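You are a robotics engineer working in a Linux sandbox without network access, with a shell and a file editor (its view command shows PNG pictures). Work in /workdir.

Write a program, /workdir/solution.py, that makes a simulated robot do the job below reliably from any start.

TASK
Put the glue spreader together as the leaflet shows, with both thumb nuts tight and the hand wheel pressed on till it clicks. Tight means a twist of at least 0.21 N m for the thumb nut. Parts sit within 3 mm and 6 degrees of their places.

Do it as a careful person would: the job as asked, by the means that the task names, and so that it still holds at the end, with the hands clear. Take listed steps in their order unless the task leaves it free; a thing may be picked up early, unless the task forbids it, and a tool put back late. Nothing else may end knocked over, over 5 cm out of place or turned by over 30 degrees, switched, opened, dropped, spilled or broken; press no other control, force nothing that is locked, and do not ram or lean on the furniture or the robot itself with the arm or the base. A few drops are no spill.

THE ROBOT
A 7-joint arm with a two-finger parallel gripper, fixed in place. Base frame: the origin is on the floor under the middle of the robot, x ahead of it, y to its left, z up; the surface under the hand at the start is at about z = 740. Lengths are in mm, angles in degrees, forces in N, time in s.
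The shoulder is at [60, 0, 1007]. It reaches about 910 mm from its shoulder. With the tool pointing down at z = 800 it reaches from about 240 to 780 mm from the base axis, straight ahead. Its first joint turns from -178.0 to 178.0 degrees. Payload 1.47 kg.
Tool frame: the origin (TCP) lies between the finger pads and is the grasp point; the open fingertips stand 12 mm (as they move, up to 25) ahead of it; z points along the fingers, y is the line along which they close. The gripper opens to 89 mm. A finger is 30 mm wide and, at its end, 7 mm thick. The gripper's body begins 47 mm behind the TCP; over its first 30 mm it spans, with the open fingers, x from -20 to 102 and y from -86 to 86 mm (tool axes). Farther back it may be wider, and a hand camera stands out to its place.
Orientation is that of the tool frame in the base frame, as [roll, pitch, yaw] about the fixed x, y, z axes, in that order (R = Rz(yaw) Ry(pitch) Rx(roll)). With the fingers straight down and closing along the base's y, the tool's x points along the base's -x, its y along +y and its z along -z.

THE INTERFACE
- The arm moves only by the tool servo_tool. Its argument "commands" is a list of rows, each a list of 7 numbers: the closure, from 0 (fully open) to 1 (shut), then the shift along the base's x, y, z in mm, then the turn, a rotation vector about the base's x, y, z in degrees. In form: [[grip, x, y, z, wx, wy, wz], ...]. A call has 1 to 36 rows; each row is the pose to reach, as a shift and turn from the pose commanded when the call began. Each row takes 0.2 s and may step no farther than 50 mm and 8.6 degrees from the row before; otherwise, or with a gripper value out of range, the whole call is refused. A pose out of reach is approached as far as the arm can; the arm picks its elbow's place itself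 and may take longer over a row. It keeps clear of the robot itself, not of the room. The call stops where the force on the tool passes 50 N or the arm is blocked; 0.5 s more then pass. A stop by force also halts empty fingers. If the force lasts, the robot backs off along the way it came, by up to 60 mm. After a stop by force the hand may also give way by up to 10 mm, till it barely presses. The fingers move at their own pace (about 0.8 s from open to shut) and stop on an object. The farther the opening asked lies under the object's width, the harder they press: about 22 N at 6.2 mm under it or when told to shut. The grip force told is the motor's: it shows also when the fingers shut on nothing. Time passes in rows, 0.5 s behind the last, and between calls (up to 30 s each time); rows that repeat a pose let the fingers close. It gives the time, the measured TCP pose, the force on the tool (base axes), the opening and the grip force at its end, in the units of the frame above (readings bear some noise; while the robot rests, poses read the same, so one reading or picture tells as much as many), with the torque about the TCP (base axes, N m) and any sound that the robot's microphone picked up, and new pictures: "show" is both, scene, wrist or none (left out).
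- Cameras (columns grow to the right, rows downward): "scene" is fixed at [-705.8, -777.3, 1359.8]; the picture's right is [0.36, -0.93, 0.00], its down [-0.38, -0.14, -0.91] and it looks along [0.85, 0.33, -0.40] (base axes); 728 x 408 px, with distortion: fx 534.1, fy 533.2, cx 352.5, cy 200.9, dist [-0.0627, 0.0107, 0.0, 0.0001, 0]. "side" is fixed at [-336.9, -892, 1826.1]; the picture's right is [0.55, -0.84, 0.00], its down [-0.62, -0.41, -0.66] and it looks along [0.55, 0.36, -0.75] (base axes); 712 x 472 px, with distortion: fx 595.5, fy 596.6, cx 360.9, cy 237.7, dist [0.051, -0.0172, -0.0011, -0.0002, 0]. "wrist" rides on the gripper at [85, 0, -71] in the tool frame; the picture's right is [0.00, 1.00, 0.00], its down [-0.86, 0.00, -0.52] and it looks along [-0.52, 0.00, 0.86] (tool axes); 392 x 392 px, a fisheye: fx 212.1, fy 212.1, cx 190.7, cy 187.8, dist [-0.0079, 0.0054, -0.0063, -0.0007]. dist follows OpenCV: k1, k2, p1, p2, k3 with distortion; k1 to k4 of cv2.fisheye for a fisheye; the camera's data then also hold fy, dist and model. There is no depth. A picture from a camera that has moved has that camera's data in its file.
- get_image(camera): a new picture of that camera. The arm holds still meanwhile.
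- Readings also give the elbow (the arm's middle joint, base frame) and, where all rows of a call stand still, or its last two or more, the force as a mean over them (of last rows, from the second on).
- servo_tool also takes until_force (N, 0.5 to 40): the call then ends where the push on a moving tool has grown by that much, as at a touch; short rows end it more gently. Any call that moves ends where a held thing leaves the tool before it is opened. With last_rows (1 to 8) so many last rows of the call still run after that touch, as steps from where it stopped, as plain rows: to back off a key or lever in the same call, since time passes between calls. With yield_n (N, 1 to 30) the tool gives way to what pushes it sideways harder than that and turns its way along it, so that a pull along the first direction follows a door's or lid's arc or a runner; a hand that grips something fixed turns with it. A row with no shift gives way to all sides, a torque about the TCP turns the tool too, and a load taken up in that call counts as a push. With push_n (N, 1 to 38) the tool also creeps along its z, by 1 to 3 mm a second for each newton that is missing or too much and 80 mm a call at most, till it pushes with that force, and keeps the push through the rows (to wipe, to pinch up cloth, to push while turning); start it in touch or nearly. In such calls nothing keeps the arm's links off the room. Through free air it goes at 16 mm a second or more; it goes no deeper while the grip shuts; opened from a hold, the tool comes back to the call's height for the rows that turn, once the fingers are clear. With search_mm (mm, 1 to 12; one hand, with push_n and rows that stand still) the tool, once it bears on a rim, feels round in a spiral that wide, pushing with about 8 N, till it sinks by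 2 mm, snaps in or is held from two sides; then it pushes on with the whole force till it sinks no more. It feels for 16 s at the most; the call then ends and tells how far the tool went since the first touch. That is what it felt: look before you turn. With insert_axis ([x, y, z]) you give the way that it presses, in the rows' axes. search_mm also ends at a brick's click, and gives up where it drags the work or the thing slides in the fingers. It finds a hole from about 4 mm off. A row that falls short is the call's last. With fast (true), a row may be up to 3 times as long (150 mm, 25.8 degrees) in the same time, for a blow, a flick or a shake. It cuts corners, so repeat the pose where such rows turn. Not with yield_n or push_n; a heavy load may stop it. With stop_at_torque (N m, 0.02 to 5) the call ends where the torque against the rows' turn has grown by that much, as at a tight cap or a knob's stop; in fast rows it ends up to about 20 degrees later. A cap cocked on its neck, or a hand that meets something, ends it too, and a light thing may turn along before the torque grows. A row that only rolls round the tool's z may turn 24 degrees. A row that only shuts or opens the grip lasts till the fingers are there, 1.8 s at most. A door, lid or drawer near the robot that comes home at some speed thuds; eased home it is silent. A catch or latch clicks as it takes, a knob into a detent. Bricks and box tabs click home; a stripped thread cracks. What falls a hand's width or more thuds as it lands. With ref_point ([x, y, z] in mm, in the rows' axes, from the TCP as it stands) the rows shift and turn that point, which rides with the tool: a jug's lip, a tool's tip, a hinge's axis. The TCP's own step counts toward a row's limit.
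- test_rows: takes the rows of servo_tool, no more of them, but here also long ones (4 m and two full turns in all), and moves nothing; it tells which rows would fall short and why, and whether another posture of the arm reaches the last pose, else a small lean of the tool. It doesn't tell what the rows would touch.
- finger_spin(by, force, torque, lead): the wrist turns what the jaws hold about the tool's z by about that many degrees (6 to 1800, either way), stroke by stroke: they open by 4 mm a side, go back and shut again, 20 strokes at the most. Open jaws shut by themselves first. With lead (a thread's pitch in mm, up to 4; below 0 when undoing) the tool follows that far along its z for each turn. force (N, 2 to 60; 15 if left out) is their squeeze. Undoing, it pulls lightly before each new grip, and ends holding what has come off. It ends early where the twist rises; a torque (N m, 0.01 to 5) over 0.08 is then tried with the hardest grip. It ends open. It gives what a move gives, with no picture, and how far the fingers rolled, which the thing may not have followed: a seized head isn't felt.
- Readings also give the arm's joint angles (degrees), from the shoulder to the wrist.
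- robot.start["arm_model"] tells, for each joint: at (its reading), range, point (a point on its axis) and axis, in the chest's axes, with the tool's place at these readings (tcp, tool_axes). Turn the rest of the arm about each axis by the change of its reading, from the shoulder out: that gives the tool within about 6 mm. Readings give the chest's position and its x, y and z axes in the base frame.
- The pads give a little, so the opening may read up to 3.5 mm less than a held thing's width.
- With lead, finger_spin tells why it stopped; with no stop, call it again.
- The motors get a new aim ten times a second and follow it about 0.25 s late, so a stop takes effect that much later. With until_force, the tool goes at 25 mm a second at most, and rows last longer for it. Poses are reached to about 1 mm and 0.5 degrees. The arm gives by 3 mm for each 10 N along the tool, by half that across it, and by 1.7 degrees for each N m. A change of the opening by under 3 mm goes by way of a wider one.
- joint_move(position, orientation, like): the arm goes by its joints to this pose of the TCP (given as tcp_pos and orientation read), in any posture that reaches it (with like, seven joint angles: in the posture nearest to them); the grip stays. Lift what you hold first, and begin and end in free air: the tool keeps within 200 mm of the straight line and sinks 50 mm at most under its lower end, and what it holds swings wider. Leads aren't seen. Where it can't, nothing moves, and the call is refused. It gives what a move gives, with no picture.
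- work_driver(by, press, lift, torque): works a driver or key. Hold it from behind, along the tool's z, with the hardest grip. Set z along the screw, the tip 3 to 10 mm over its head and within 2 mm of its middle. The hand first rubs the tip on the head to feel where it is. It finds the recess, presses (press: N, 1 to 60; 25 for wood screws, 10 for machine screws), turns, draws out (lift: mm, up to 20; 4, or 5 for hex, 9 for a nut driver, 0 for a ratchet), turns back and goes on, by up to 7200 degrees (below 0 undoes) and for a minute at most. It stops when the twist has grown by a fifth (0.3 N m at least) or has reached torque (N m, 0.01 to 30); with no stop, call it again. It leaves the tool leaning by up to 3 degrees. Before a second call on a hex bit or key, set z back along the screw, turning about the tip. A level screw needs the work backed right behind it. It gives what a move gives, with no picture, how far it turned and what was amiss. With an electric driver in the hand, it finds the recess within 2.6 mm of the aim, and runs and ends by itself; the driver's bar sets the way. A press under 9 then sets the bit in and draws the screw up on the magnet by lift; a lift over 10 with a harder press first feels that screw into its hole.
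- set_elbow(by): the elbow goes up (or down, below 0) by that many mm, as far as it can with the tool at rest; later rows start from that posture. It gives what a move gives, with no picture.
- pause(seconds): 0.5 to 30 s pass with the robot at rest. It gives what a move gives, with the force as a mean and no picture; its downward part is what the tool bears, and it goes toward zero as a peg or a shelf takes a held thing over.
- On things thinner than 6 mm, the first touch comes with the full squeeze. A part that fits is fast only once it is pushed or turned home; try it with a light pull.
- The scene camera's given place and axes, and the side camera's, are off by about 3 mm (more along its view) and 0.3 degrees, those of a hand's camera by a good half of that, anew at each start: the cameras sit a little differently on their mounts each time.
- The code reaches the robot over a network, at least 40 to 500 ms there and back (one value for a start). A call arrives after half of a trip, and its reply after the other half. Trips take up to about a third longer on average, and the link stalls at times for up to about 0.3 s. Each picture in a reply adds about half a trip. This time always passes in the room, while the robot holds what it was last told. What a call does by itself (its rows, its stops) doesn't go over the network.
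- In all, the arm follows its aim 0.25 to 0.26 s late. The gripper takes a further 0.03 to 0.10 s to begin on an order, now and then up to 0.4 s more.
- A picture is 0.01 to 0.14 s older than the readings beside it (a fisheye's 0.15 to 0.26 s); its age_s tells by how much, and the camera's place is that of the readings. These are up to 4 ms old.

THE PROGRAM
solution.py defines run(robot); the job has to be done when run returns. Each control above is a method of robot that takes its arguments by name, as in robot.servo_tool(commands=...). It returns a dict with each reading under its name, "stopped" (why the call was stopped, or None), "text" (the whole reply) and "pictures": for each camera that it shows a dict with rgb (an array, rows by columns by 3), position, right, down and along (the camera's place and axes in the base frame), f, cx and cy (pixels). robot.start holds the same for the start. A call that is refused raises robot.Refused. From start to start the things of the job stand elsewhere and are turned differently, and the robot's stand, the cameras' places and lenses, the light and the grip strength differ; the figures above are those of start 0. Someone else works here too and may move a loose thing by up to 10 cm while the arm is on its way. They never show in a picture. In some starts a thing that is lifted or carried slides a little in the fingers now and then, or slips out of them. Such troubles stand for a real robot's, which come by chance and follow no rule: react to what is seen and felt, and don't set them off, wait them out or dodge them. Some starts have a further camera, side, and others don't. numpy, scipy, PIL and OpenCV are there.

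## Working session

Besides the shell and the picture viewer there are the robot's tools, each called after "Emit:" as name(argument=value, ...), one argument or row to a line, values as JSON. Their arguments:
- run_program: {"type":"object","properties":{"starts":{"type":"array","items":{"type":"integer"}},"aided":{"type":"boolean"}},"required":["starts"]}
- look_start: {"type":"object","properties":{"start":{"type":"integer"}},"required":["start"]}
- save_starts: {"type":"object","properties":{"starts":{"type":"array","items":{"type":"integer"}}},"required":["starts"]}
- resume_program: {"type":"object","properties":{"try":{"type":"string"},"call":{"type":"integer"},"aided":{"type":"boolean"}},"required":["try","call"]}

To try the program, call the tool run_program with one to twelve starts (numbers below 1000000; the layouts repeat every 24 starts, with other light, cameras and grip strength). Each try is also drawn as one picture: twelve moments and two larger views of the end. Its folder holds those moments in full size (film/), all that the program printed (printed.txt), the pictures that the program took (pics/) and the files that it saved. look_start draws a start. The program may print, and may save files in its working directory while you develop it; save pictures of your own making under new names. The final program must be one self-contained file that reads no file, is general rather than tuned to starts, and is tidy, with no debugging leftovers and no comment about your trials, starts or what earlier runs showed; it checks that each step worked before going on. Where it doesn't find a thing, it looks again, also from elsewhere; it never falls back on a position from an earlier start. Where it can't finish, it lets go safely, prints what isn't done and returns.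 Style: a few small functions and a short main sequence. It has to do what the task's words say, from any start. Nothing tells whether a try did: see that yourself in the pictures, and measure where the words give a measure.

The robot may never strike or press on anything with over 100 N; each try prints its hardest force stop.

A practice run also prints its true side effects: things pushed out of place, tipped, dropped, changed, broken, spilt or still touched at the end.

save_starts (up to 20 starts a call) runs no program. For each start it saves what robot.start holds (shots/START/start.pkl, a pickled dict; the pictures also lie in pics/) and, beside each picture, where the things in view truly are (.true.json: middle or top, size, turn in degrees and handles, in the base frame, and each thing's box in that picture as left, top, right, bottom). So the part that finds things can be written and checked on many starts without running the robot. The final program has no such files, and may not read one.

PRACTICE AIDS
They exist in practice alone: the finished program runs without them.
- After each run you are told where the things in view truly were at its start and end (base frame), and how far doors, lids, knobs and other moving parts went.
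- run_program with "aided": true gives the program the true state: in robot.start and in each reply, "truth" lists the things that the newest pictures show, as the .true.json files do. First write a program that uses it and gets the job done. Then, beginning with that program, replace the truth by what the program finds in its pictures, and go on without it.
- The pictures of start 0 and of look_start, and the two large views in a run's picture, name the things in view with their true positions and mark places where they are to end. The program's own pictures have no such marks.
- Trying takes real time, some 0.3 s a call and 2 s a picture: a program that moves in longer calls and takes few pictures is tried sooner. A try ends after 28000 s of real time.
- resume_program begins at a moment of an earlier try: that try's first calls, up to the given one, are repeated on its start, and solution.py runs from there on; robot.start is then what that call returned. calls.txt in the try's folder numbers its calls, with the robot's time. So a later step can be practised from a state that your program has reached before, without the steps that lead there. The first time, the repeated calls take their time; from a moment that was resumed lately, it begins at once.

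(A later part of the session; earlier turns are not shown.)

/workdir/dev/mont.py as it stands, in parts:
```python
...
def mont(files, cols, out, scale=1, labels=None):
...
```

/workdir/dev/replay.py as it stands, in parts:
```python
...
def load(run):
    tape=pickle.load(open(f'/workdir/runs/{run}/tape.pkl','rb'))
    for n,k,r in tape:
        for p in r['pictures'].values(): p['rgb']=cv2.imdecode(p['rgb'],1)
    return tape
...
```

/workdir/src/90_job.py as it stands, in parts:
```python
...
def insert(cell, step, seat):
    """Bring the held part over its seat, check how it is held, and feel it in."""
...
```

```bash
cd /workdir && cat src/90_job.py dev/hook.py dev/sum.py dev/sub.py dev/lib.py dev/replay.py dev/held.py
```

```text
# ---------------------------------------------------------------- the job

# seat: the part's place in the frame's axes; entry: from there to where it is just clear;
# slack: how far short of its seat the hand may leave it; drops: heights from which it may slide home by itself
Step = namedtuple("Step", "name seat entry slack drops", defaults=[2.5, (0,)])
STEPS = [Step("pan", (0, 0, 12), 12 * Z),
         *(Step("brass bearing", (s * POST_X, 0, 40), 102 * Z, drops=(32, 38, 44)) for s in SIDES),
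         Step("grooved roller", (0, 0, 58), 92 * Z),
         *(Step("tall bearing", (s * POST_X, 0, 58), 84 * Z) for s in SIDES),
         Step("rubber roller", (0, 0, 108), 42 * Z),
         Step("bridge", (0, 0, 115.5), 27 * Z),
         *(Step("thumb nut", (s * POST_X, s * STUD_Y, 145.5), 16 * Z, 9.5) for s in SIDES),
         Step("hand wheel", (122, 0, 58), 23 * X, 12)]
ATTEMPTS = 6


def over_stud(frame, step):
    """The tool pose that turns a nut which has just been put on."""
    return from_polar(*to_polar(frame @ pose(step.seat))[:2], BENCH + step.seat[2] + 38)


def seats_are_free(cell, frame, steps):
    """Whether the hand could do these steps with the frame at this pose."""
    others = [t for t in cell.things if t.name in ("leaflet", "rack")] + [Thing("frame", frame)]
    fitted = [Thing(step.name, frame @ pose(step.seat)) for step in STEPS]
    return (all(strain(over_stud(frame, step)) < np.inf for step in steps if step.name == "thumb nut")
            and all(plan(STEPS[i].name, firm_grips(STEPS[i].name), others + fitted[:i], seats(frame, STEPS[i]))
                    for i in reversed(range(len(STEPS) - len(steps), len(STEPS)))))


def plan_draw(cell, steps):
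    """The shortest move of the frame along its length that brings all seats within reach."""
    frame = cell.frame
    for shift in sorted(range(-200, 201, 20), key=abs):
        goal = frame.pose @ pose(shift * X)
        in_the_way = [t for t in cell.others(frame) if shift and not t.fitted
                      and blocked(frame.shape, pose(2 * Z) @ trail(frame.pose, goal), [t], 8)]
        if (all(t.name in LOOSE for t in in_the_way) and all(cell.on_bench(p) for p in apply(goal, frame.shape.corners[:4]))
                and all(seats_are_free(cell, goal @ pose(error * X), steps) for error in (8, -8))):
            return shift, in_the_way
    return 0, []


def draw_frame(cell, shift):
    """Take the frame by its leading post and slide it over the bench."""
    frame, way = cell.frame, shift * cell.frame.pose[:3, 0]
    leading = [grip for grip in PARTS["frame"].grips if grip.tool[0, 3] * shift > 0]
    for grip in sorted(leading, key=lambda g: g.cost + strain(frame.pose @ g.tool)):
        ends = [Thing("frame", T) for T in (frame.pose, shifted(frame.pose, way))]
        if all(strain(end.pose @ grip.tool) < np.inf
               and hand_gets_to(end.pose @ grip.tool, grip.width + ROOM_TO_GRIP, end, cell.others(frame)) for end in ends):
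            grasp(cell, frame, grip, pose())
            cell.check(cell.arm.line(shifted(cell.arm.pose, way), 4))
            move_frame(cell, frame, ends[1].pose)
            return release(cell)
    raise Trouble("there is no way to take hold of the frame")


def make_room(cell, steps):
    """Where the frame stands too far off or too near, clear its way and draw it."""
    shift, in_the_way = plan_draw(cell, steps)
    if shift:
        reserved = [Thing("frame", cell.frame.pose @ pose(share * shift * X)) for share in (0.5, 1)]
        for thing in in_the_way:
            park(cell, thing, reserved)
        draw_frame(cell, shift)
        survey(cell)


def park(cell, thing, reserved=()):
    """Move a part to a handy spot, turning it upright as far as one grip can."""
    stations = parking(cell, thing, reserved)
    found = plan(thing.name, PARTS[thing.name].grips, cell.others(thing), pick_ups(thing), stations)
    if not found:
        raise Trouble(f"there is no way to take hold of the {thing.name}")
    pick(cell, thing, *found[:2])
    set_down(cell, reserved)


def fetch(cell, step):
    """Take up the part for a step in a grip that suits its seat, by way of the bench if need be."""
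    for _ in range(5):
        loose = sorted((t for t in cell.named(step.name) if not t.fitted), key=lambda t: norm(t.middle - SHOULDER))
        if not loose:
            raise Trouble(f"the {step.name} is not to be seen")
        thing, stations = loose[0], seats(cell.frame.pose, step)
        found = plan(step.name, firm_grips(step.name), cell.others(thing), pick_ups(thing), stations)
        if found:
            pick(cell, thing, *found[:2])
            found = plan(step.name, [cell.grip], cell.others(thing), stations)
            if found:
                return found[1]
            set_down(cell)
        else:
            park(cell, thing)
    raise Trouble(f"there is no good grip for the {step.name}")


def insert(cell, step, seat):
    """Bring the held part over its seat, check how it is held, and feel it in."""
    hover, frame = shifted(seat.pose, seat.way), cell.frame
    for taps in (5, 12, 20):
        cell.travel(hover @ cell.grip.tool)
        view = measure_held(cell)
        if in_sight(view, frame) and fit([view], frame.shape, frame.pose, cell.covers(frame), reaches=(2, 1.5))[1] < 0.25:
            raise Trouble("the frame is not where it was")
        if not plan(step.name, [cell.grip], cell.others(cell.held), [seat]):
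            raise Trouble(f"the {step.name} has shifted in the fingers")
        if not cell.touch(hover @ cell.grip.tool, force=6) and feel_in(cell, seat, step.slack, taps):
            return
    raise Trouble(f"the {step.name} does not go in")


def tighten(cell, step):
    """Spin the nut down its stud till the twist is there."""
    arm, target = cell.arm, over_stud(cell.frame.pose, step)
    arm.set_opening(42)
    cell.travel(target)
    cell.creep(target)
    for _ in range(6):
        stopped = arm.note(arm.robot.finger_spin(by=1080, force=15, torque=0.3, lead=1.25))["stopped"]
        if stopped:
            break
    arm.closure = 1 - arm.width / FULL_OPENING
    cell.creep(backed_off(arm.pose))
    if "rose to the torque" not in (stopped or ""):
        raise Trouble(f"the thumb nut did not get tight: {stopped}")


def press_on(cell, seat):
    """Push the wheel along the shaft, a little at a time, till it clicks."""
    arm, inward = cell.arm, -unit(seat.way)
    target = arm.aim
    for _ in range(20):
        if "snap" in arm.reply["text"]:
            return
        if -inward @ arm.reply["contact_force"] > 28:
            break
        target = shifted(target, 1.2 * inward)
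        cell.check(arm.follow([target]))
    raise Trouble("the hand wheel did not click")


def check_seat(cell, thing):
    view = cell.look()
    fit([view], thing.shape, thing.pose, cell.covers(thing), np.array([2, 2, 2, 2, 2, 2]), reaches=(3, 2, 1.5))


def do_step(cell, step):
    seat = fetch(cell, step)
    thing = cell.held
    insert(cell, step, seat)
    if step.name == "hand wheel":
        press_on(cell, seat)
    release(cell)
    thing.pose, thing.fitted = shifted(seat.pose, seat.way - cell.frame.pose[:3, :3] @ step.entry), True
    if step.name == "thumb nut":
        tighten(cell, step)
    check_seat(cell, thing)


def run(robot):
    cell, steps, setbacks = Cell(robot), list(STEPS), 0
    while steps and setbacks < ATTEMPTS:
        try:
            get_clear(cell)
            survey(cell)
            make_room(cell, steps)
            while steps:
                do_step(cell, steps[0])
                steps.pop(0)
                setbacks = 0
        except (Trouble, robot.Refused) as trouble:
            print(f"Setback: {trouble}.")
            setbacks += 1
    get_clear(cell)
    print("Not done: " + ", ".join(step.name for step in steps) if steps else "The glue spreader is put together.")


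# ======== development hook (not part of the final program)
import pickle as _pk, time as _tm, traceback as _tb
np.set_printoptions(suppress=True,precision=2,linewidth=200)
_LOG=open(globals().get('_LOGNAME','log.txt'),'w',buffering=1); _TAPE=[]
def dbg(*a): print(*a,file=_LOG)
def _pack(r):
    r=dict(r); r['pictures']={k:{**p,'rgb':cv2.imencode('.png',p['rgb'])[1]} for k,p in (r.get('pictures') or {}).items()}; return r
class _Rec:
    def __init__(s,r): s.r=r; s.start=r.start; s.Refused=r.Refused; _TAPE.append(('start',{},_pack(r.start)))
    def __getattr__(s,n):
        def f(**k):
            r=getattr(s.r,n)(**k); _TAPE.append((n,k,_pack(r)))
            if n!='get_image':
                o={a:b for a,b in k.items() if a not in('commands','position','orientation','like')}
                extra=[l for l in r['text'].split('\n') if l.split(':')[0] not in('t','tcp_pos','orientation','contact_force','ft_torque','width','grip_force','joint angles','elbow','chest position','chest axes') and not l.startswith('joints allow')]; extra=[l.replace('the force on the tool changed by as much as was asked; the commanded pose now lies on the row\'s line, as far along as the tool got','TOUCH') for l in extra]
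                c=k.get('commands')
                dbg(f"   #{len(_TAPE)-1} t={r['t']:.0f} {n[:5]}",(f"{len(c)}r g{c[-1][0]:.2f} d{np.round(c[-1][1:4],1).tolist()}" if c else ''),o or '','->',r['tcp_pos'],'F',r['contact_force'],'w',r['width'],*extra)
            else: dbg(f"   #{len(_TAPE)-1} picture")
            return r
        return f
_fit=fit
def _who(n=2):
    f=__import__('sys')._getframe(n)
    return f.f_code.co_name
def fit(views,shape,T,*a,**k):
    U,m=_fit(views,shape,T,*a,**k)
    who=_who()
    if who not in('search','measure_held','refit'):
        D=inv(T)@U; n=[n for n,p in PARTS.items() if p.shape is shape]
        dbg(f'  fit[{who}]',n,'match %.2f'%m,'moved',D[:3,3],rot_vector(D[:3,:3]),'at',U[:3,3],'%.1f'%bearing_of(U[:3,0]))
    elif who=='measure_held': _HELD.append(m)
    return U,m
_HELD=[]
_refit=Cell.refit
def _rf(cell,thing,views):
    sc,U=_refit(cell,thing,views); D=inv(thing.pose)@U
    dbg(f'  refit {thing.name} score {sc:.2f} moved',D[:3,3],'%.1f'%rot_vector(D[:3,:3])[2],'at',U[:3,3]); return sc,U
Cell.refit=_rf
_mh=measure_held
def measure_held(cell):
    old=cell.grip.tool; _HELD.clear()
    try: return _mh(cell)
    finally:
        D=inv(cell.grip.tool)@old; P=inv(cell.grip.tool)[:3,3]-inv(old)[:3,3]
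        dbg('  held',cell.held.name,'match0 %.2f best %.2f(%d)'%(_HELD[0],max(_HELD),np.argmax(_HELD)),'shift',P,'turn',rot_vector(D[:3,:3]))
def _wrap(name,after=None):
    g=globals().get(name)
    if g is None: return
    def f(*a,**k):
        t=_tm.process_time(); dbg('>>',name,*[x.name if isinstance(x,(Thing,Step)) else x for x in a[1:] if isinstance(x,(Thing,Step,str,int,float))])
        try: r=g(*a,**k)
        except Trouble as e:
            if not hasattr(e,'seen'): e.seen=1; dbg('!! TROUBLE',e)
            raise
        if after: after(r,*a)
        if _tm.process_time()-t>8: dbg('<<',name,'%.1fs'%(_tm.process_time()-t))
        return r
    globals()[name]=f
_plan=plan
def plan(name,grips,others,*sides):
    r=_plan(name,grips,others,*sides)
    if _who() not in('<genexpr>','insert'):
        if r: dbg('  plan[%s] tool'%_who(),r[0].tool[:3,3],'z',r[0].tool[:3,2],'w',r[0].width,'c%.1f'%r[0].cost,*[to_polar(s.pose@r[0].tool).round() for s in r[1:]])
        else: dbg('  no plan[%s]'%_who())
    return r
def _stock(r,cell,*a):
    dbg('  mount',cell.mount[:3,3],rot_vector(cell.mount[:3,:3]))
    for t in cell.things: dbg('  ',t.name,'FITTED'*t.fitted,t.middle.round(1),round(bearing_of(t.pose[:3,0]),1),'tilt %.0f'%angle_between(Z,t.pose[:3,2]))
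_wrap('survey',_stock); _wrap('inspect',lambda r,*a: dbg('  inspected %.2f'%r[0],r[1][:3,3],'tilt %.0f'%angle_between(Z,r[1][:3,2])))
for _n in('do_step','pick','feel_in','release','tighten','press_on','park','get_clear','draw_frame','set_down','insert','find_astray','make_room','seen_in_place'): _wrap(_n)
_run=run
def run(robot):
    try: _run(_Rec(robot))
    except Exception: 
        dbg(_tb.format_exc()); print(_tb.format_exc()[-500:])
    finally: _pk.dump(_TAPE,open(globals().get('_TAPENAME','tape.pkl'),'wb'))
import sys,re,glob
for d in sorted(sum((glob.glob(f'/workdir/runs/{a}*') for a in sys.argv[1:]),[])):
    try: L=open(d+'/log.txt').read().split('\n')
    except FileNotFoundError: print(d,'no log'); continue
    out=[]; taps=0
    for l in L:
        if l.startswith('>> do_step'): out.append('| '+l[11:15])
        elif l.startswith('>> feel_in'): out.append(0)
        elif "'until_force': 5}" in l and out and isinstance(out[-1],int) and 'TOUCH' in l: out[-1]+=1
        elif l.startswith('!! '): out.append('\n    !!'+l[10:70])
        elif re.match('>> (park|set_down|draw_frame|inspect|find_astray)',l): out.append(l[3:].split()[0])
        elif 'inspected' in l: out.append(l.split()[1]+'/t'+l.split()[-1])
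        elif 'fit[check_seat' in l:
            m=re.search(r'match (\S+) moved \[(.*?)\]',l); out.append('(%s %.1f)'%(m[1][1:],sum(float(x)**2 for x in m[2].split())**.5))
        elif l.startswith('  held'):
            m=re.search(r'shift \[(.*?)\] turn \[(.*?)\]',l); s=[float(x) for x in m[1].split()]; t=[float(x) for x in m[2].split()]
            if max(map(abs,s))>1 or max(map(abs,t))>1.5: out.append('<x%.1f z%.1f r%.0f>'%(s[0],s[2],t[1]))
        elif 'heard' in l: out.append('*'+l.split('heard: ')[1].split()[0])
        elif 'fingers rolled' in l and 'stopped' in l: out.append('T' if 'rose to' in l else 'NOT-TIGHT')
        elif 'Error' in l: out.append('\n'+l)
    print(d.split('/')[-1],*out)
def sub(p,*pairs):
    p='/workdir/'+p; s=open(p).read()
    for a,b in pairs:
        assert a in s,(p,a); s=s.replace(a,b)
    open(p,'w').write(s)
def redef(p,name,text):
    """replace a top-level function"""
    import re
    p='/workdir/'+p; s=open(p).read()
    m=re.search(r'^def '+name+r'\(.*?(?=^\S|\Z)',s,re.S|re.M); assert m,name
    open(p,'w').write(s[:m.start()]+(text.strip('\n')+'\n\n\n' if text else '')+s[m.end():])
import sys,glob,pickle,os,time
sys.path.insert(0,'/workdir/dev')
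exec(compile(''.join(open(f).read() for f in sorted(glob.glob('/workdir/src/*.py'))),'all','exec'))
from mont import mont
import tr
np.set_printoptions(suppress=True,precision=2,linewidth=170)
def surveys():
    for d in sorted(glob.glob('/workdir/runs/01[01]_start*'),key=lambda d:int(d.split('start')[1])):
        s=int(d.split('start')[1]); st,sh=pickle.load(open(d+'/survey.pkl','rb')); yield s,st,sh
def overlay(view,items,k=2,covers=()):
    im=cv2.resize((view.light**(1/2.2)*255).astype(np.uint8),None,fx=k,fy=k,interpolation=cv2.INTER_CUBIC)
    for shape,T in items:
        pts=view.edges(shape,T,[c for c in list(items)+list(covers) if c[1] is not T],1.5)[0]
        for p in (view.project(pts)+.5)*k-.5: cv2.circle(im,tuple(int(round(x*8)) for x in p),4,(255,0,255),-1,cv2.LINE_AA,3)
    return im
import sys,glob,pickle,cv2,numpy as np
def load(run):
    tape=pickle.load(open(f'/workdir/runs/{run}/tape.pkl','rb'))
    for n,k,r in tape:
        for p in r['pictures'].values(): p['rgb']=cv2.imdecode(p['rgb'],1)
    return tape
class End(BaseException): pass
class Replay:
    class Refused(Exception): pass
    def __init__(s,tape,stop=None): s.tape=tape; s.start=tape[0][2]; s.i=0; s.stop=stop or len(tape)
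    def __getattr__(s,n):
        def f(**k):
            s.i+=1
            if s.i>=s.stop or s.tape[s.i][0]!=n: raise End(f'tape ends at {s.i}')
            return s.tape[s.i][2]
        return f
if __name__=='__main__':
    _LOGNAME='/workdir/dev/replay.txt'; _TAPENAME='/dev/null'
    open('/workdir/dev/all.py','w').write(''.join(open(f).read() for f in sorted(glob.glob('/workdir/src/*.py'))+['/workdir/dev/hook.py']))
    exec(compile(open('/workdir/dev/all.py').read(),'/workdir/dev/all.py','exec'))
    try: run(Replay(load(sys.argv[1]),int(sys.argv[2]) if sys.argv[2:] else None))
    except End as e: print(e)
exec(open('/workdir/dev/lib.py').read())
import re
from replay import load
def samples(run):
    """held-part pictures with the true middle"""
    tape=load(run); log=open(f'/workdir/runs/{run}/log.txt').read()
    m=re.search(r'mount \[(.*?)\] \[(.*?)\]',log); mount=pose(np.float64(m[1].split()),np.float64(m[2].split()))
    for i,(n,k,r) in enumerate(tape):
        if n!='get_image': last=r; continue
        if last['grip_force']<10 or last['width']<1.5 : continue
        tool=pose(last['tcp_pos'],Rotation.from_euler('xyz',last['orientation'],True).as_matrix())
        near=[t for t in r['truth'] if norm(np.array(t['centre'])-tool[:3,3])<75 and 'frame' not in t['name'] and 'rack' not in t['name']]
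        if not near: continue
        t=min(near,key=lambda t:norm(np.array(t['centre'])-apply(tool,(0,0,20))))
        v=View(r['pictures']['wrist'],tool,last['width']); v.eye=v.told@mount
        yield i,t,v,mount
if __name__=='__main__':
  for run in sys.argv[1:]:
    out={}
    for i,t,v,mount in samples(run):
        name=tr.NAME.get(t['name'],t['name'])
        if name not in('brass bearing','tall bearing') or t['tilt']>2: continue
        sh=PARTS[name].shape; R=v.tool[:3,:3]
        yaw=t['yaw']+wrap(bearing_of(R[:,1])-t['yaw'],90)
        T=pose(turn=Z*yaw); T=shifted(T,np.array(t['centre'])-apply(T,sh.middle))
        U,m=fit([v],sh,T,(),np.array([3,3,.05,.05,.05,.05]),np.eye(3),(4,3,2,1.5))
        V,m2=fit([v],sh,T,(),np.array([3,3,3,.05,.05,.05]),np.eye(3),(4,3,2,1.5))
        out.setdefault(name,[]).append([*((U-T)[:3,3]@R)[:2],*((V-T)[:3,3]@R),apply(inv(v.tool),t['centre'])[1]])
    print(run,mount[:3,3],*['%s n%d %s sd %s'%(k[:4],len(a),np.mean(a,0).round(1),np.std(a,0)[[0,4]].round(1)) for k,a in out.items()],flush=True)
```

```bash
cd /workdir && export OMP_NUM_THREADS=1 OPENBLAS_NUM_THREADS=1 && grep -n "" runs/018_start25/log.txt | cut -c1-210 | sed -n 1,150p | grep -v picture
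```

```text
1:>> get_clear
2:   #1 t=4 servo 19r g0.00 d[5.8, 11.0, -66.2]  -> [261.9, 380.0, 1030.0] F [1.6, 0.5, -0.6] w 88.6
3:   #2 t=5 servo 1r g0.00 d[0.0, 0.0, 0.0]  -> [261.8, 380.1, 1030.1] F [-0.1, -0.4, 0.6] w 88.6 mean force: [0.1, -0.03, -0.4]
4:   #3 t=7 joint   -> [261.6, 380.1, 1029.8] F [0.2, 0.2, 0.3] w 88.6
5:>> survey
7:   #5 t=10 servo 10r g0.00 d[173.8, -170.2, 0.0]  -> [434.9, 209.1, 1028.8] F [-1.3, -0.9, 0.2] w 88.6
9:   #7 t=13 servo 9r g0.00 d[54.6, -204.0, -9.8]  -> [489.3, 4.1, 1019.6] F [-0.4, -0.8, -0.7] w 88.6
11:   #9 t=16 servo 7r g0.00 d[130.1, 1.9, 0.1]  -> [620.0, 7.2, 1020.9] F [0.8, -0.4, 0.6] w 88.6
13:   #11 t=19 servo 11r g0.00 d[-78.7, 279.0, -0.1]  -> [541.4, 287.4, 1021.0] F [0.4, 1.5, 0.3] w 88.6
15:   #13 t=21 servo 7r g0.00 d[-111.7, -66.6, -0.1]  -> [429.9, 219.9, 1020.3] F [1.4, 0.3, 0.0] w 88.6
17:   #15 t=24 servo 9r g0.00 d[-159.5, 155.3, -0.0]  -> [271.0, 375.6, 1020.4] F [-0.1, 1.0, -0.1] w 88.6
19:   #17 t=26 servo 7r g0.00 d[63.4, 113.4, -0.1]  -> [334.8, 487.8, 1019.4] F [-0.1, 0.6, 0.4] w 88.6
21:   #19 t=34 servo 18r g0.00 d[233.5, -227.1, -69.9]  -> [567.0, 261.0, 948.4] F [0.6, 0.6, 0.1] w 88.6
23:   #21 t=38 servo 15r g0.00 d[0.0, 0.0, 0.2]  -> [567.3, 261.0, 950.5] F [0.3, 0.6, -0.5] w 88.6
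25:   #23 t=42 servo 16r g0.00 d[0.0, 0.0, -0.1]  -> [566.8, 261.9, 950.4] F [1.0, -0.3, -0.3] w 88.6
27:   #25 t=46 servo 15r g0.00 d[0.1, -0.1, -0.1]  -> [566.6, 261.6, 950.2] F [-0.2, -0.3, 0.3] w 88.6
29:  fit[locate_frame] ['frame'] match 0.36 moved [-1.18 -1.85  0.  ] [-0.    0.   -0.71] at [567.2  259.12 740.  ] 28.5
30:  fit[locate_frame] ['frame'] match 0.16 moved [-0.86 -2.75  0.  ] [0.   0.   2.79] at [585.3  230.98 740.  ] -148.0
31:  refit rubber roller score 0.43 moved [-0.16 -0.13 -0.  ] 0.0 at [774.9   21.56 778.9 ]
32:  refit grooved roller score 0.49 moved [-0.36 -0.38 -0.  ] -0.0 at [717.62 -34.63 778.9 ]
33:  refit hand wheel score 0.24 moved [-0.12 -0.51  0.  ] 0.2 at [829.56  85.23 786.9 ]
34:  mount [ 0.94 -0.16  1.58] [-0.11  0.26 -0.15]
35:   frame  [576.9 242.6 818.5] 29.7 tilt 0
36:   leaflet  [979.1 492.3 877.5] -40.1 tilt 0
37:   rack  [778.   24.3 770.9] -45.4 tilt 0
38:   rubber roller  [774.9  21.6 778.9] -45.4 tilt 0
39:   grooved roller  [726.  -43.2 778.9] -45.4 tilt 0
40:   hand wheel  [834.3  80.4 786.9] -45.2 tilt 0
41:   pan  [271.8 389.  756. ] 104.7 tilt 0
42:   bridge  [616.5 579.9 755. ] 22.0 tilt 0
43:   tall bearing  [315.4 605.  765. ] 157.1 tilt 0
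44:   tall bearing  [368.8 448.  765. ] 96.3 tilt 0
45:   brass bearing  [465.6 345.5 749. ] 19.7 tilt 0
46:   brass bearing  [352.4 278.3 749. ] 102.1 tilt 0
47:   thumb nut  [427.6 528.2 748.5] 7.5 tilt 0
48:   thumb nut  [390.3 700.8 748.5] 12.5 tilt 0
49:<< survey 29.7s
50:>> make_room
51:>> draw_frame -60
52:   #27 t=81 servo 21r g0.00 d[-78.2, -46.9, -0.1]  -> [488.3, 214.5, 949.9] F [0.5, 0.4, 0.1] w 88.6
54:   #29 t=82 servo 1r g0.03 d[0.0, 0.0, 0.0]  -> [488.5, 214.6, 950.0] F [0.4, 0.2, -0.2] w 85.7 mean force: [0.19, -0.1, -0.02]
55:   #30 t=85 servo 11r g0.03 d[0.2, -0.0, -39.6] {'until_force': 8} -> [489.5, 214.7, 910.7] F [-0.2, 0.5, 0.4] w 85.7
56:   #31 t=88 servo 13r g0.03 d[-0.1, -0.0, -45.1] {'until_force': 8} -> [488.9, 214.4, 864.8] F [-0.2, -0.1, 0.0] w 85.7
57:   #32 t=90 servo 1r g1.00 d[0.0, 0.0, 0.0]  -> [489.1, 214.7, 865.3] F [-0.8, 2.2, 0.6] w 74.0 mean force: [-0.49, 1.68, -0.02]
58:   #33 t=94 servo 18r g1.00 d[-52.0, -29.4, 0.0]  -> [443.6, 187.1, 865.9] F [14.5, 8.5, -0.4] w 74.4
59:>> release
60:   #34 t=96 servo 1r g0.07 d[0.0, 0.0, 0.0]  -> [443.7, 187.1, 865.9] F [0.1, 0.1, 0.0] w 81.9 mean force: [-0.15, 0.43, -0.16]
61:   #35 t=99 servo 13r g0.07 d[4.6, 1.1, 45.4] {'until_force': 8} -> [441.5, 185.8, 910.5] F [0.8, 0.1, 0.5] w 81.9
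62:>> survey
63:   #36 t=100 servo 1r g0.07 d[-1.6, -0.7, 39.3]  -> [440.7, 185.6, 950.1] F [0.4, 0.5, 0.2] w 81.9
64:   #37 t=102 servo 9r g0.07 d[48.6, -180.2, 69.9]  -> [488.9, 4.2, 1020.1] F [0.3, 0.2, -0.3] w 81.9
66:   #39 t=104 servo 7r g0.07 d[130.1, 1.9, -0.0]  -> [619.4, 9.0, 1019.3] F [0.1, -0.3, 0.7] w 81.9
68:   #41 t=108 servo 11r g0.07 d[-78.6, 278.7, 0.1]  -> [539.4, 285.8, 1019.7] F [-0.4, 0.9, 0.2] w 81.9
70:   #43 t=110 servo 7r g0.07 d[-111.4, -66.4, 0.0]  -> [427.9, 219.0, 1019.5] F [-0.9, 0.0, -0.3] w 81.9
72:   #45 t=113 servo 9r g0.07 d[-159.2, 155.5, 0.1]  -> [269.1, 374.6, 1018.4] F [-0.2, 0.4, -0.8] w 81.9
74:   #47 t=115 servo 7r g0.07 d[63.7, 113.5, 0.2]  -> [334.1, 487.8, 1021.9] F [-0.4, -0.4, 0.1] w 81.9
76:  refit frame score 0.25 moved [6.6  0.51 0.  ] 1.4 at [520.82 233.12 740.  ]
77:   #49 t=120 servo 18r g0.07 d[187.0, -255.3, -70.3]  -> [519.5, 233.0, 949.4] F [-0.1, 0.3, -0.3] w 81.9
79:   #51 t=124 servo 15r g0.07 d[0.2, 0.0, 0.1]  -> [520.5, 233.5, 950.1] F [0.6, -0.5, 0.1] w 81.9
81:   #53 t=128 servo 16r g0.07 d[0.0, -0.1, -0.0]  -> [520.9, 233.6, 950.3] F [-0.9, -0.3, 0.6] w 81.9
83:   #55 t=132 servo 15r g0.07 d[-0.0, -0.1, -0.0]  -> [520.3, 233.0, 950.0] F [-0.4, 0.1, -0.8] w 81.9
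85:  fit[locate_frame] ['frame'] match 0.33 moved [ 0.68  0.03 -0.  ] [-0.   -0.    0.18] at [521.39 233.5  740.  ] 31.3
86:  fit[locate_frame] ['frame'] match 0.14 moved [-1.19  1.13  0.  ] [-0.    0.   -0.19] at [542.05 200.22 740.  ] -149.1
87:  refit rubber roller score 0.41 moved [0.9  0.96 0.  ] 0.0 at [776.21  21.6  778.9 ]
88:  refit grooved roller score 0.47 moved [ 0.68  0.89 -0.  ] 0.1 at [718.73 -34.5  778.9 ]
89:  refit hand wheel score 0.21 moved [1.2  1.29 0.  ] -0.2 at [831.32  85.28 786.9 ]
90:  refit pan score 0.44 moved [ 0.38 -0.69 -0.  ] -0.0 at [272.36 389.56 740.  ]
91:  refit bridge score 0.58 moved [ 1.59 -0.29  0.  ] -0.1 at [618.07 580.19 740.  ]
92:  refit tall bearing score 0.57 moved [-0.56 -0.84  0.  ] -0.1 at [316.23 605.58 740.  ]
93:  refit tall bearing score 0.52 moved [ 1.01 -0.67  0.  ] -2.7 at [369.39 449.03 740.  ]
94:  refit brass bearing score 0.42 moved [ 1.16  0.61 -0.  ] 1.1 at [466.48 346.43 740.  ]
95:  refit brass bearing score 0.30 moved [ 1.14 -1.06 -0.  ] 0.2 at [353.2  279.67 740.  ]
96:  refit thumb nut score 0.43 moved [0.86 0.71 0.  ] -4.6 at [428.41 528.99 740.  ]
97:  refit thumb nut score 0.43 moved [1.26 0.2  0.  ] -3.7 at [391.53 701.22 740.  ]
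98:  mount [1.04 1.84 1.19] [ 0.36  0.21 -0.16]
99:   frame  [531.2 217.1 818.5] 31.3 tilt 0
100:   leaflet  [979.1 492.3 877.5] -40.1 tilt 0
101:   rack  [778.   24.3 770.9] -45.4 tilt 0
102:   rubber roller  [776.2  21.6 778.9] -45.3 tilt 0
103:   grooved roller  [727.2 -43.  778.9] -45.3 tilt 0
104:   hand wheel  [836.1  80.5 786.9] -45.5 tilt 0
105:   pan  [272.4 389.6 756. ] 104.7 tilt 0
106:   bridge  [618.1 580.2 755. ] 21.9 tilt 0
107:   tall bearing  [316.2 605.6 765. ] 157.0 tilt 0
108:   tall bearing  [369.4 449.  765. ] 93.6 tilt 0
109:   brass bearing  [466.5 346.4 749. ] 20.8 tilt 0
110:   brass bearing  [353.2 279.7 749. ] 102.3 tilt 0
111:   thumb nut  [428.4 529.  748.5] 3.0 tilt 0
112:   thumb nut  [391.5 701.2 748.5] 8.8 tilt 0
113:<< make_room 47.7s
114:>> do_step pan
115:  plan[fetch] tool [ 38.   -28.    48.42] z [ 0.  0. -1.] w 2 c2.3 [ 62. 491. 788.  -0.   0.  43.] [  30.  478.  800.   -0.    0. -179.]
116:>> pick pan
117:   #57 t=147 servo 31r g0.07 d[-230.9, 200.3, -0.0]  -> [289.3, 434.0, 950.7] F [-0.1, 0.3, 0.8] w 81.9
119:  refit pan score 0.48 moved [-1.75  1.8  -0.  ] 0.4 at [271.06 387.41 740.  ]
120:   #59 t=148 servo 1r g0.84 d[0.0, 0.0, 0.0]  -> [289.5, 433.8, 950.6] F [-0.5, -0.2, -0.1] w 13.9 mean force: [-0.08, 0.21, 0.03]
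121:   #60 t=154 servo 27r g0.84 d[-1.5, -2.2, -116.7] {'until_force': 8} -> [288.4, 430.8, 833.1] F [0.4, 1.2, -0.2] w 13.9
123:  refit pan score 0.48 moved [-1.44 -0.1  -0.  ] -0.1 at [271.53 386.05 740.  ]
124:   #62 t=158 servo 12r g0.84 d[0.5, -1.3, -45.0] {'until_force': 8} -> [288.8, 429.3, 788.0] F [0.4, 0.4, 0.2] w 13.9
125:   #63 t=159 servo 1r g1.00 d[0.0, 0.0, 0.0]  -> [288.7, 429.3, 787.9] F [-0.1, 0.1, -1.0] w 2.9 mean force: [0.17, -0.15, 0.01]
126:   #64 t=161 servo 9r g1.00 d[0.0, 0.0, 25.0] {'until_force': 20} -> [289.1, 429.8, 813.2] F [-0.2, 0.2, -0.7] w 2.9
128:  held pan match0 0.34 best 0.44(1) shift [-0.46  0.    0.85] turn [-0.    0.42  0.01]
129:  plan[fetch] tool [ 38.02 -27.99  48.53] z [-0.01  0.   -1.  ] w 2 c2.3 [  30.  478.  801.    0.    0. -179.]
130:>> insert pan
131:   #66 t=165 servo 12r g1.00 d[0.3, -0.0, 161.1]  -> [289.3, 429.6, 975.5] F [0.7, 0.9, -1.0] w 2.9
132:   #67 t=169 servo 18r g1.00 d[185.2, -192.2, -1.0]  -> [473.7, 237.0, 973.4] F [-0.4, -0.5, -0.5] w 2.9
134:  held pan match0 0.46 best 0.47(1) shift [0.01 0.   0.  ] turn [-0.    0.12  0.01]
135:  fit[insert] ['frame'] match 0.30 moved [-0.45  0.2   0.  ] [0.   0.   0.41] at [520.83 233.31 740.  ] 31.7
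136:   #69 t=178 servo 36r g1.00 d[0.0, 0.0, -161.1] {'until_force': 6} -> [474.1, 237.7, 812.6] F [-0.3, -0.7, -0.6] w 2.9
137:>> feel_in 2.5 5
138:   #70 t=180 servo 5r g1.00 d[0.0, 0.0, 0.0]  -> [474.0, 237.8, 812.4] F [0.3, 0.2, 0.3] w 2.9 mean force: [-0.05, 0.3, -0.65]
139:   #71 t=181 servo 1r g1.00 d[0.0, -0.1, -0.0]  -> [474.0, 237.8, 812.4] F [0.0, -0.3, -0.5] w 2.9
140:   #72 t=183 servo 13r g1.00 d[0.0, -0.0, -12.0] {'until_force': 5} -> [473.4, 237.5, 807.1] F [-0.2, 0.6, 0.1] w 2.9 stopped in row 10: TOUCH
141:   #73 t=185 servo 5r g1.00 d[0.0, -0.0, -1.5]  -> [473.5, 237.5, 807.0] F [-0.4, 0.4, 2.9] w 2.9 mean force: [0.05, 0.07, 2.53]
142:   #74 t=186 servo 1r g1.00 d[0.1, -0.0, 3.8]  -> [474.0, 237.0, 809.6] F [-0.6, -0.7, -0.1] w 2.9
143:   #75 t=188 servo 11r g1.00 d[0.0, 0.1, -9.1] {'until_force': 5} -> [474.3, 237.8, 806.8] F [-0.7, 0.4, 0.3] w 2.9 stopped in row 9: TOUCH
144:   #76 t=190 servo 5r g1.00 d[0.0, -0.0, -1.5]  -> [474.4, 238.0, 806.7] F [-0.8, 0.3, 4.0] w 2.9 mean force: [-0.77, -0.55, 3.67]
145:   #77 t=191 servo 1r g1.00 d[0.3, -0.4, 3.8]  -> [474.1, 236.9, 809.0] F [-0.1, -1.0, -0.5] w 2.9
146:   #78 t=193 servo 10r g1.00 d[0.1, 0.0, -8.8] {'until_force': 5} -> [474.1, 237.9, 807.1] F [-0.6, -0.3, 0.6] w 2.9 stopped in row 7: TOUCH
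147:   #79 t=194 servo 5r g1.00 d[0.0, -0.0, -1.5]  -> [474.6, 237.0, 807.0] F [-0.8, 1.0, 2.4] w 2.9 mean force: [-0.47, 0.71, 2.54]
148:   #80 t=195 servo 1r g1.00 d[-1.0, 0.5, 3.8]  -> [473.1, 237.6, 809.6] F [-0.3, 0.5, -1.3] w 2.9
149:   #81 t=197 servo 11r g1.00 d[0.1, -0.0, -9.1] {'until_force': 5} -> [472.9, 237.5, 806.8] F [0.3, 0.1, 0.3] w 2.9 stopped in row 7: TOUCH
150:   #82 t=199 servo 5r g1.00 d[0.0, -0.0, -1.5]  -> [473.0, 237.6, 806.8] F [-0.2, -0.3, 2.9] w 2.9 mean force: [0.01, -0.01, 2.38]
```

```bash
cd /workdir && cat dev/taps.py dev/tr.py dev/mont.py dev/lay.py; ls runs/018_start25
```

```text
exec(open('/workdir/dev/lib.py').read())
import re
from replay import load
run=sys.argv[1]; a,b=int(sys.argv[2]),int(sys.argv[3])
tape=load(run); log=open(f'/workdir/runs/{run}/log.txt').read()
m=re.search(r'frame +\[(.*?)\] (\S+)',log); F=pose(turn=Z*float(m[2])); F=shifted(F,np.float64(m[1].split())-apply(F,PARTS['frame'].shape.middle))
for i in range(a,b):
    n,k,r=tape[i]
    if n=='get_image':
        t=min(r['truth'],key=lambda t:norm(np.array(t['centre'])-last['tcp_pos'])); print(i,'truth-tcp',F[:3,:3].T@(np.array(t['centre'])-last['tcp_pos']),t['yaw'],t['tilt']); continue
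    last=r
    if k.get('until_force')==5:
        R=Rotation.from_euler('xyz',r['orientation'],True).as_matrix()
        print(i,apply(inv(F),r['tcp_pos']),'F',(F[:3,:3].T@r['contact_force']).round(1),'rot',rot_vector(F[:3,:3].T@R@HAND_DOWN).round(1))
import json,glob,pickle,numpy as np
NAME={'spreader frame':'frame','glue pan':'pan','top bridge':'bridge'}
def rz(a): a=np.radians(a); return np.array([[np.cos(a),-np.sin(a),0],[np.sin(a),np.cos(a),0],[0,0,1]])
def poses(things):
    out=[]; ry=[t['yaw'] for t in things if 'roller' in t['name']]
    for t in things:
        n=NAME.get(t['name'],t['name']); c=np.array(t['centre'],float); y=t['yaw']
        if n in('draining rack','leaflet','sealed glue tub'): continue
        if 'roller' in n: y+=90; off=[-12 if n[0]=='g' else 0,0,0]
        elif n=='hand wheel':
            if not ry: continue
            y=ry[0]+90; off=[-7,0,0]
        else: c[2]=740; off=[0,19 if n=='frame' else 0,0]
        T=np.eye(4);T[:3,:3]=rz(y);T[:3,3]=c+rz(y)@off; out.append((n,T))
    return out
def things(s):
    th={}
    for f in glob.glob(f'/workdir/shots/{s%24}/pics/*.true.json'):
        for t in json.load(open(f))['things']: th[(t['name'],tuple(t['centre']))]=t
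    return list(th.values())
import sys, numpy as np
from PIL import Image, ImageDraw
def mont(files, cols, out, scale=1, labels=None):
    ims=[Image.open(f).convert('RGB') if isinstance(f,str) else Image.fromarray(f) for f in files]
    ims=[i.resize((int(i.width*scale),int(i.height*scale)),Image.LANCZOS) for i in ims]
    w=max(i.width for i in ims);h=max(i.height for i in ims)
    rows=(len(ims)+cols-1)//cols
    M=Image.new('RGB',(w*cols,h*rows))
    for k,i in enumerate(ims):
        M.paste(i,((k%cols)*w,(k//cols)*h))
        ImageDraw.Draw(M).text(((k%cols)*w+3,(k//cols)*h+3),str(labels[k] if labels else k),fill=(255,255,0))
    M.save(out)
if __name__=='__main__':
    mont(sys.argv[4:],int(sys.argv[2]),sys.argv[1],float(sys.argv[3]),labels=[f.split('/')[-1] for f in sys.argv[4:]])
exec(open('/workdir/dev/lib.py').read())
class R: pass
def layout(s):
    r=R(); r.start=pickle.load(open(f'/workdir/shots/{s}/start.pkl','rb')); cell=Cell(r); th=tr.things(s)
    cell.things=[Thing(n,T) for n,T in tr.poses(th)]
    cell.frame=cell.named('frame')[0]
    cell.things.append(Thing('rack',shifted(cell.named('rubber roller')[0].pose,-39*Z)))
    cell.bench=np.float32([(200,-1000),(1000,-1000),(1000,1000),(200,1000)]) if 0 else np.float32([(-300,-1000),(1000,-1000),(1000,1000),(-300,1000)])
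    if os.path.exists(f'dev/cell{s}.pkl'):
        c=pickle.load(open(f'dev/cell{s}.pkl','rb')); cell.bench=c[-1]
        cell.things+=[Thing(n,T) for n,T in c[:-1] if n=='leaflet']
    cell.bare=np.array([[cv2.pointPolygonTest(cell.bench,(float(p[0]),float(p[1])),True) for p in row] for row in GRID])
    return cell
def sim_park(cell,thing,res=()):
    f=plan(thing.name,PARTS[thing.name].grips,cell.others(thing),pick_ups(thing),parking(cell,thing,res))
    if not f: return 'NOPARK'
    r=to_polar(f[1].pose@f[0].tool); thing.pose=f[2].pose; return 'park(%s r%d lean%d c%.0f>r%d t%d)'%(thing.name[:4],r[1],norm(r[3:5]),f[0].cost,to_polar(thing.pose)[1],angle_between(Z,thing.pose[:3,2]))
def sim_step(cell,step,thing=None):
    out=[]; frame=cell.frame
    thing = thing or min((t for t in cell.named(step.name) if not t.fitted), key=lambda t: norm((t.middle - SHOULDER)[:2]))
    for _ in range(5):
        f=plan(step.name,firm_grips(step.name),cell.others(thing),pick_ups(thing),seats(frame.pose,step))
        if f: break
        out.append(sim_park(cell,thing))
        if out[-1]=='NOPARK': break
    if f:
        l=[norm(to_polar(st.pose@f[0].tool)[3:5]) for st in f[1:]]
        if max(l)>25 or f[0].cost>2.5: out.append('%s:%d/%d c%.0f'%(step.name[:4],*l,f[0].cost))
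    else: out.append('FAIL '+step.name)
    thing.pose,thing.fitted=frame.pose@pose(step.seat),True
    return out
if __name__=='__main__' and 'lay' in sys.argv[0]:
  for s in map(int,sys.argv[1:]):
    cell=layout(s); frame=cell.frame; out=[]; t0=time.time()
    posts=[round(to_polar(frame.pose@pose((x,0,0)))[1]) for x in (90,-90)]
    shift,way=plan_draw(cell,STEPS); t1=time.time()
    if shift:
        res=[Thing("frame", cell.frame.pose @ pose(share * shift * X)) for share in (0.5, 1)]
        out+=['DRAW %d'%shift]+[sim_park(cell,t,res) for t in way]; frame.pose=frame.pose@pose(shift*X)
    for step in STEPS: out+=sim_step(cell,step)
    print(s,'L' if cell.named('leaflet') else '-',posts,*out,'%.0f+%.0fs'%(t1-t0,time.time()-t1),flush=True)
calls.txt
film
film.png
log.txt
pics
printed.txt
solution.py
tape.pkl
```

```bash
cd /workdir && export OMP_NUM_THREADS=1 OPENBLAS_NUM_THREADS=1 && cat > dev/truth.py <<'E'
import sys; sys.path.insert(0,'/workdir/dev')
from replay import load
tape=load(sys.argv[1]); prev={}
for i,(n,k,r) in enumerate(tape):
    for t in r.get('truth') or []:
        if any(a in t['name'] for a in sys.argv[2:]):
            s=(t['name'],t['centre'],t['yaw'],t['tilt'])
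            if str(s) not in prev: print(i,*s); prev[str(s)]=1
E
python dev/truth.py 018_start25 frame pan; python - <<'E'
import sys; sys.path.insert(0,'/workdir/dev')
from replay import load
from mont import mont
tape=load('018_start25')
ids=[i for i,(n,k,r) in enumerate(tape) if n=='get_image']
print(ids)
sel=[50,52,54,56,65,68]+[i for i in ids if i>68][:2]
mont([tape[i][2]['pictures']['wrist']['rgb'] for i in sel],4,'/workdir/m.png',1.2,sel)
E
```

```text
0 spreader frame [576.0, 243.0, 819.0] 30.0 0
0 glue pan [271.0, 388.0, 756.0] 106.0 0
33 spreader frame [540.0, 224.0, 819.0] 32.0 0
63 glue pan [271.0, 388.0, 756.0] 105.0 0
64 glue pan [272.0, 389.0, 781.0] 105.0 0
66 glue pan [272.0, 388.0, 943.0] 105.0 0
67 glue pan [518.0, 232.0, 941.0] -149.0 0
69 glue pan [519.0, 232.0, 781.0] -149.0 0
70 glue pan [519.0, 232.0, 780.0] -149.0 0
72 glue pan [518.0, 232.0, 776.0] -149.0 1
74 glue pan [519.0, 232.0, 778.0] -149.0 1
75 glue pan [519.0, 233.0, 776.0] -149.0 1
76 glue pan [519.0, 233.0, 775.0] -149.0 1
77 glue pan [519.0, 232.0, 777.0] -149.0 1
79 glue pan [519.0, 232.0, 775.0] -149.0 1
80 glue pan [518.0, 233.0, 778.0] -148.0 0
81 glue pan [518.0, 233.0, 775.0] -148.0 1
83 glue pan [519.0, 233.0, 778.0] -148.0 1
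84 glue pan [519.0, 234.0, 775.0] -148.0 1
86 glue pan [519.0, 231.0, 777.0] -149.0 1
88 glue pan [519.0, 231.0, 775.0] -149.0 1
89 glue pan [519.0, 230.0, 779.0] -149.0 1
90 glue pan [520.0, 231.0, 942.0] -149.0 1
92 glue pan [518.0, 232.0, 781.0] -149.0 0
94 glue pan [519.0, 232.0, 780.0] -149.0 1
95 glue pan [518.0, 232.0, 775.0] -149.0 1
97 glue pan [518.0, 233.0, 777.0] -149.0 1
100 glue pan [519.0, 232.0, 777.0] -148.0 1
101 glue pan [520.0, 232.0, 775.0] -149.0 1
103 glue pan [518.0, 232.0, 777.0] -149.0 1
106 glue pan [519.0, 233.0, 777.0] -149.0 1
107 glue pan [520.0, 233.0, 775.0] -149.0 1
109 glue pan [519.0, 231.0, 778.0] -149.0 1
112 glue pan [520.0, 233.0, 777.0] -149.0 1
115 glue pan [520.0, 231.0, 777.0] -149.0 1
116 glue pan [520.0, 231.0, 775.0] -149.0 1
118 glue pan [518.0, 231.0, 776.0] -149.0 1
119 glue pan [518.0, 231.0, 775.0] -149.0 1
124 glue pan [519.0, 231.0, 776.0] -149.0 1
127 glue pan [517.0, 233.0, 777.0] -149.0 1
128 glue pan [517.0, 233.0, 775.0] -149.0 1
130 glue pan [520.0, 232.0, 777.0] -149.0 1
131 glue pan [521.0, 232.0, 775.0] -149.0 1
133 glue pan [520.0, 232.0, 779.0] -149.0 1
134 glue pan [521.0, 234.0, 942.0] -149.0 0
135 glue pan [521.0, 233.0, 942.0] -149.0 0
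136 glue pan [519.0, 233.0, 780.0] -149.0 1
140 glue pan [518.0, 233.0, 775.0] -149.0 1
145 glue pan [519.0, 232.0, 774.0] -149.0 1
146 glue pan [519.0, 231.0, 774.0] -149.0 1
148 glue pan [520.0, 233.0, 774.0] -149.0 1
149 glue pan [520.0, 232.0, 774.0] -149.0 1
150 glue pan [521.0, 232.0, 776.0] -149.0 1
151 glue pan [520.0, 234.0, 774.0] -149.0 1
152 glue pan [521.0, 233.0, 774.0] -149.0 1
153 glue pan [519.0, 230.0, 776.0] -149.0 1
157 glue pan [518.0, 232.0, 774.0] -149.0 1
162 glue pan [520.0, 232.0, 776.0] -149.0 1
164 glue pan [519.0, 232.0, 774.0] -149.0 2
166 glue pan [519.0, 233.0, 774.0] -149.0 2
169 glue pan [521.0, 231.0, 775.0] -148.0 2
170 glue pan [520.0, 231.0, 775.0] -148.0 2
171 glue pan [521.0, 230.0, 776.0] -148.0 1
174 glue pan [522.0, 232.0, 776.0] -148.0 1
175 glue pan [522.0, 232.0, 775.0] -149.0 2
176 glue pan [523.0, 231.0, 775.0] -149.0 2
177 glue pan [519.0, 229.0, 777.0] -149.0 1
178 glue pan [520.0, 229.0, 775.0] -149.0 2
179 glue pan [521.0, 228.0, 775.0] -149.0 2
182 glue pan [520.0, 232.0, 774.0] -149.0 2
183 glue pan [521.0, 231.0, 776.0] -148.0 1
184 glue pan [522.0, 229.0, 775.0] -149.0 2
187 glue pan [519.0, 230.0, 775.0] -149.0 2
188 glue pan [520.0, 231.0, 775.0] -149.0 2
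189 glue pan [522.0, 232.0, 776.0] -149.0 1
192 glue pan [521.0, 228.0, 776.0] -149.0 1
193 glue pan [522.0, 228.0, 775.0] -149.0 2
195 glue pan [519.0, 232.0, 776.0] -149.0 1
198 glue pan [523.0, 230.0, 776.0] -149.0 1
199 glue pan [522.0, 231.0, 775.0] -149.0 2
200 glue pan [523.0, 230.0, 775.0] -149.0 2
201 glue pan [523.0, 230.0, 779.0] -149.0 1
202 glue pan [523.0, 231.0, 941.0] -149.0 1
203 glue pan [298.0, 418.0, 941.0] 109.0 2
204 glue pan [297.0, 420.0, 942.0] 108.0 2
205 glue pan [294.0, 422.0, 920.0] 106.0 2
206 glue pan [435.0, 364.0, 1035.0] 147.0 3
207 glue pan [445.0, 361.0, 1046.0] 150.0 3
208 glue pan [380.0, 393.0, 1041.0] 129.0 3
209 glue pan [358.0, 402.0, 1033.0] 122.0 3
210 glue pan [319.0, 416.0, 868.0] 112.0 3
211 glue pan [470.0, 363.0, 977.0] 154.0 4
212 glue pan [487.0, 359.0, 1000.0] 160.0 4
213 glue pan [374.0, 407.0, 995.0] 126.0 3
214 glue pan [361.0, 411.0, 993.0] 121.0 4
215 glue pan [331.0, 423.0, 856.0] 112.0 3
216 glue pan [480.0, 374.0, 966.0] 153.0 5
217 glue pan [505.0, 369.0, 996.0] 160.0 5
218 glue pan [449.0, 392.0, 995.0] 143.0 5
219 glue pan [394.0, 406.0, 987.0] 128.0 4
220 glue pan [350.0, 421.0, 824.0] 117.0 4
221 glue pan [504.0, 377.0, 929.0] 158.0 5
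222 glue pan [538.0, 370.0, 973.0] 168.0 5
223 glue pan [530.0, 374.0, 973.0] 165.0 5
224 glue pan [464.0, 388.0, 968.0] 147.0 5
225 glue pan [412.0, 403.0, 806.0] 133.0 5
226 glue pan [571.0, 368.0, 902.0] 177.0 6
[4, 6, 8, 10, 12, 14, 16, 18, 20, 22, 24, 26, 28, 38, 40, 42, 44, 46, 48, 50, 52, 54, 56, 58, 61, 65, 68, 91, 135]
```

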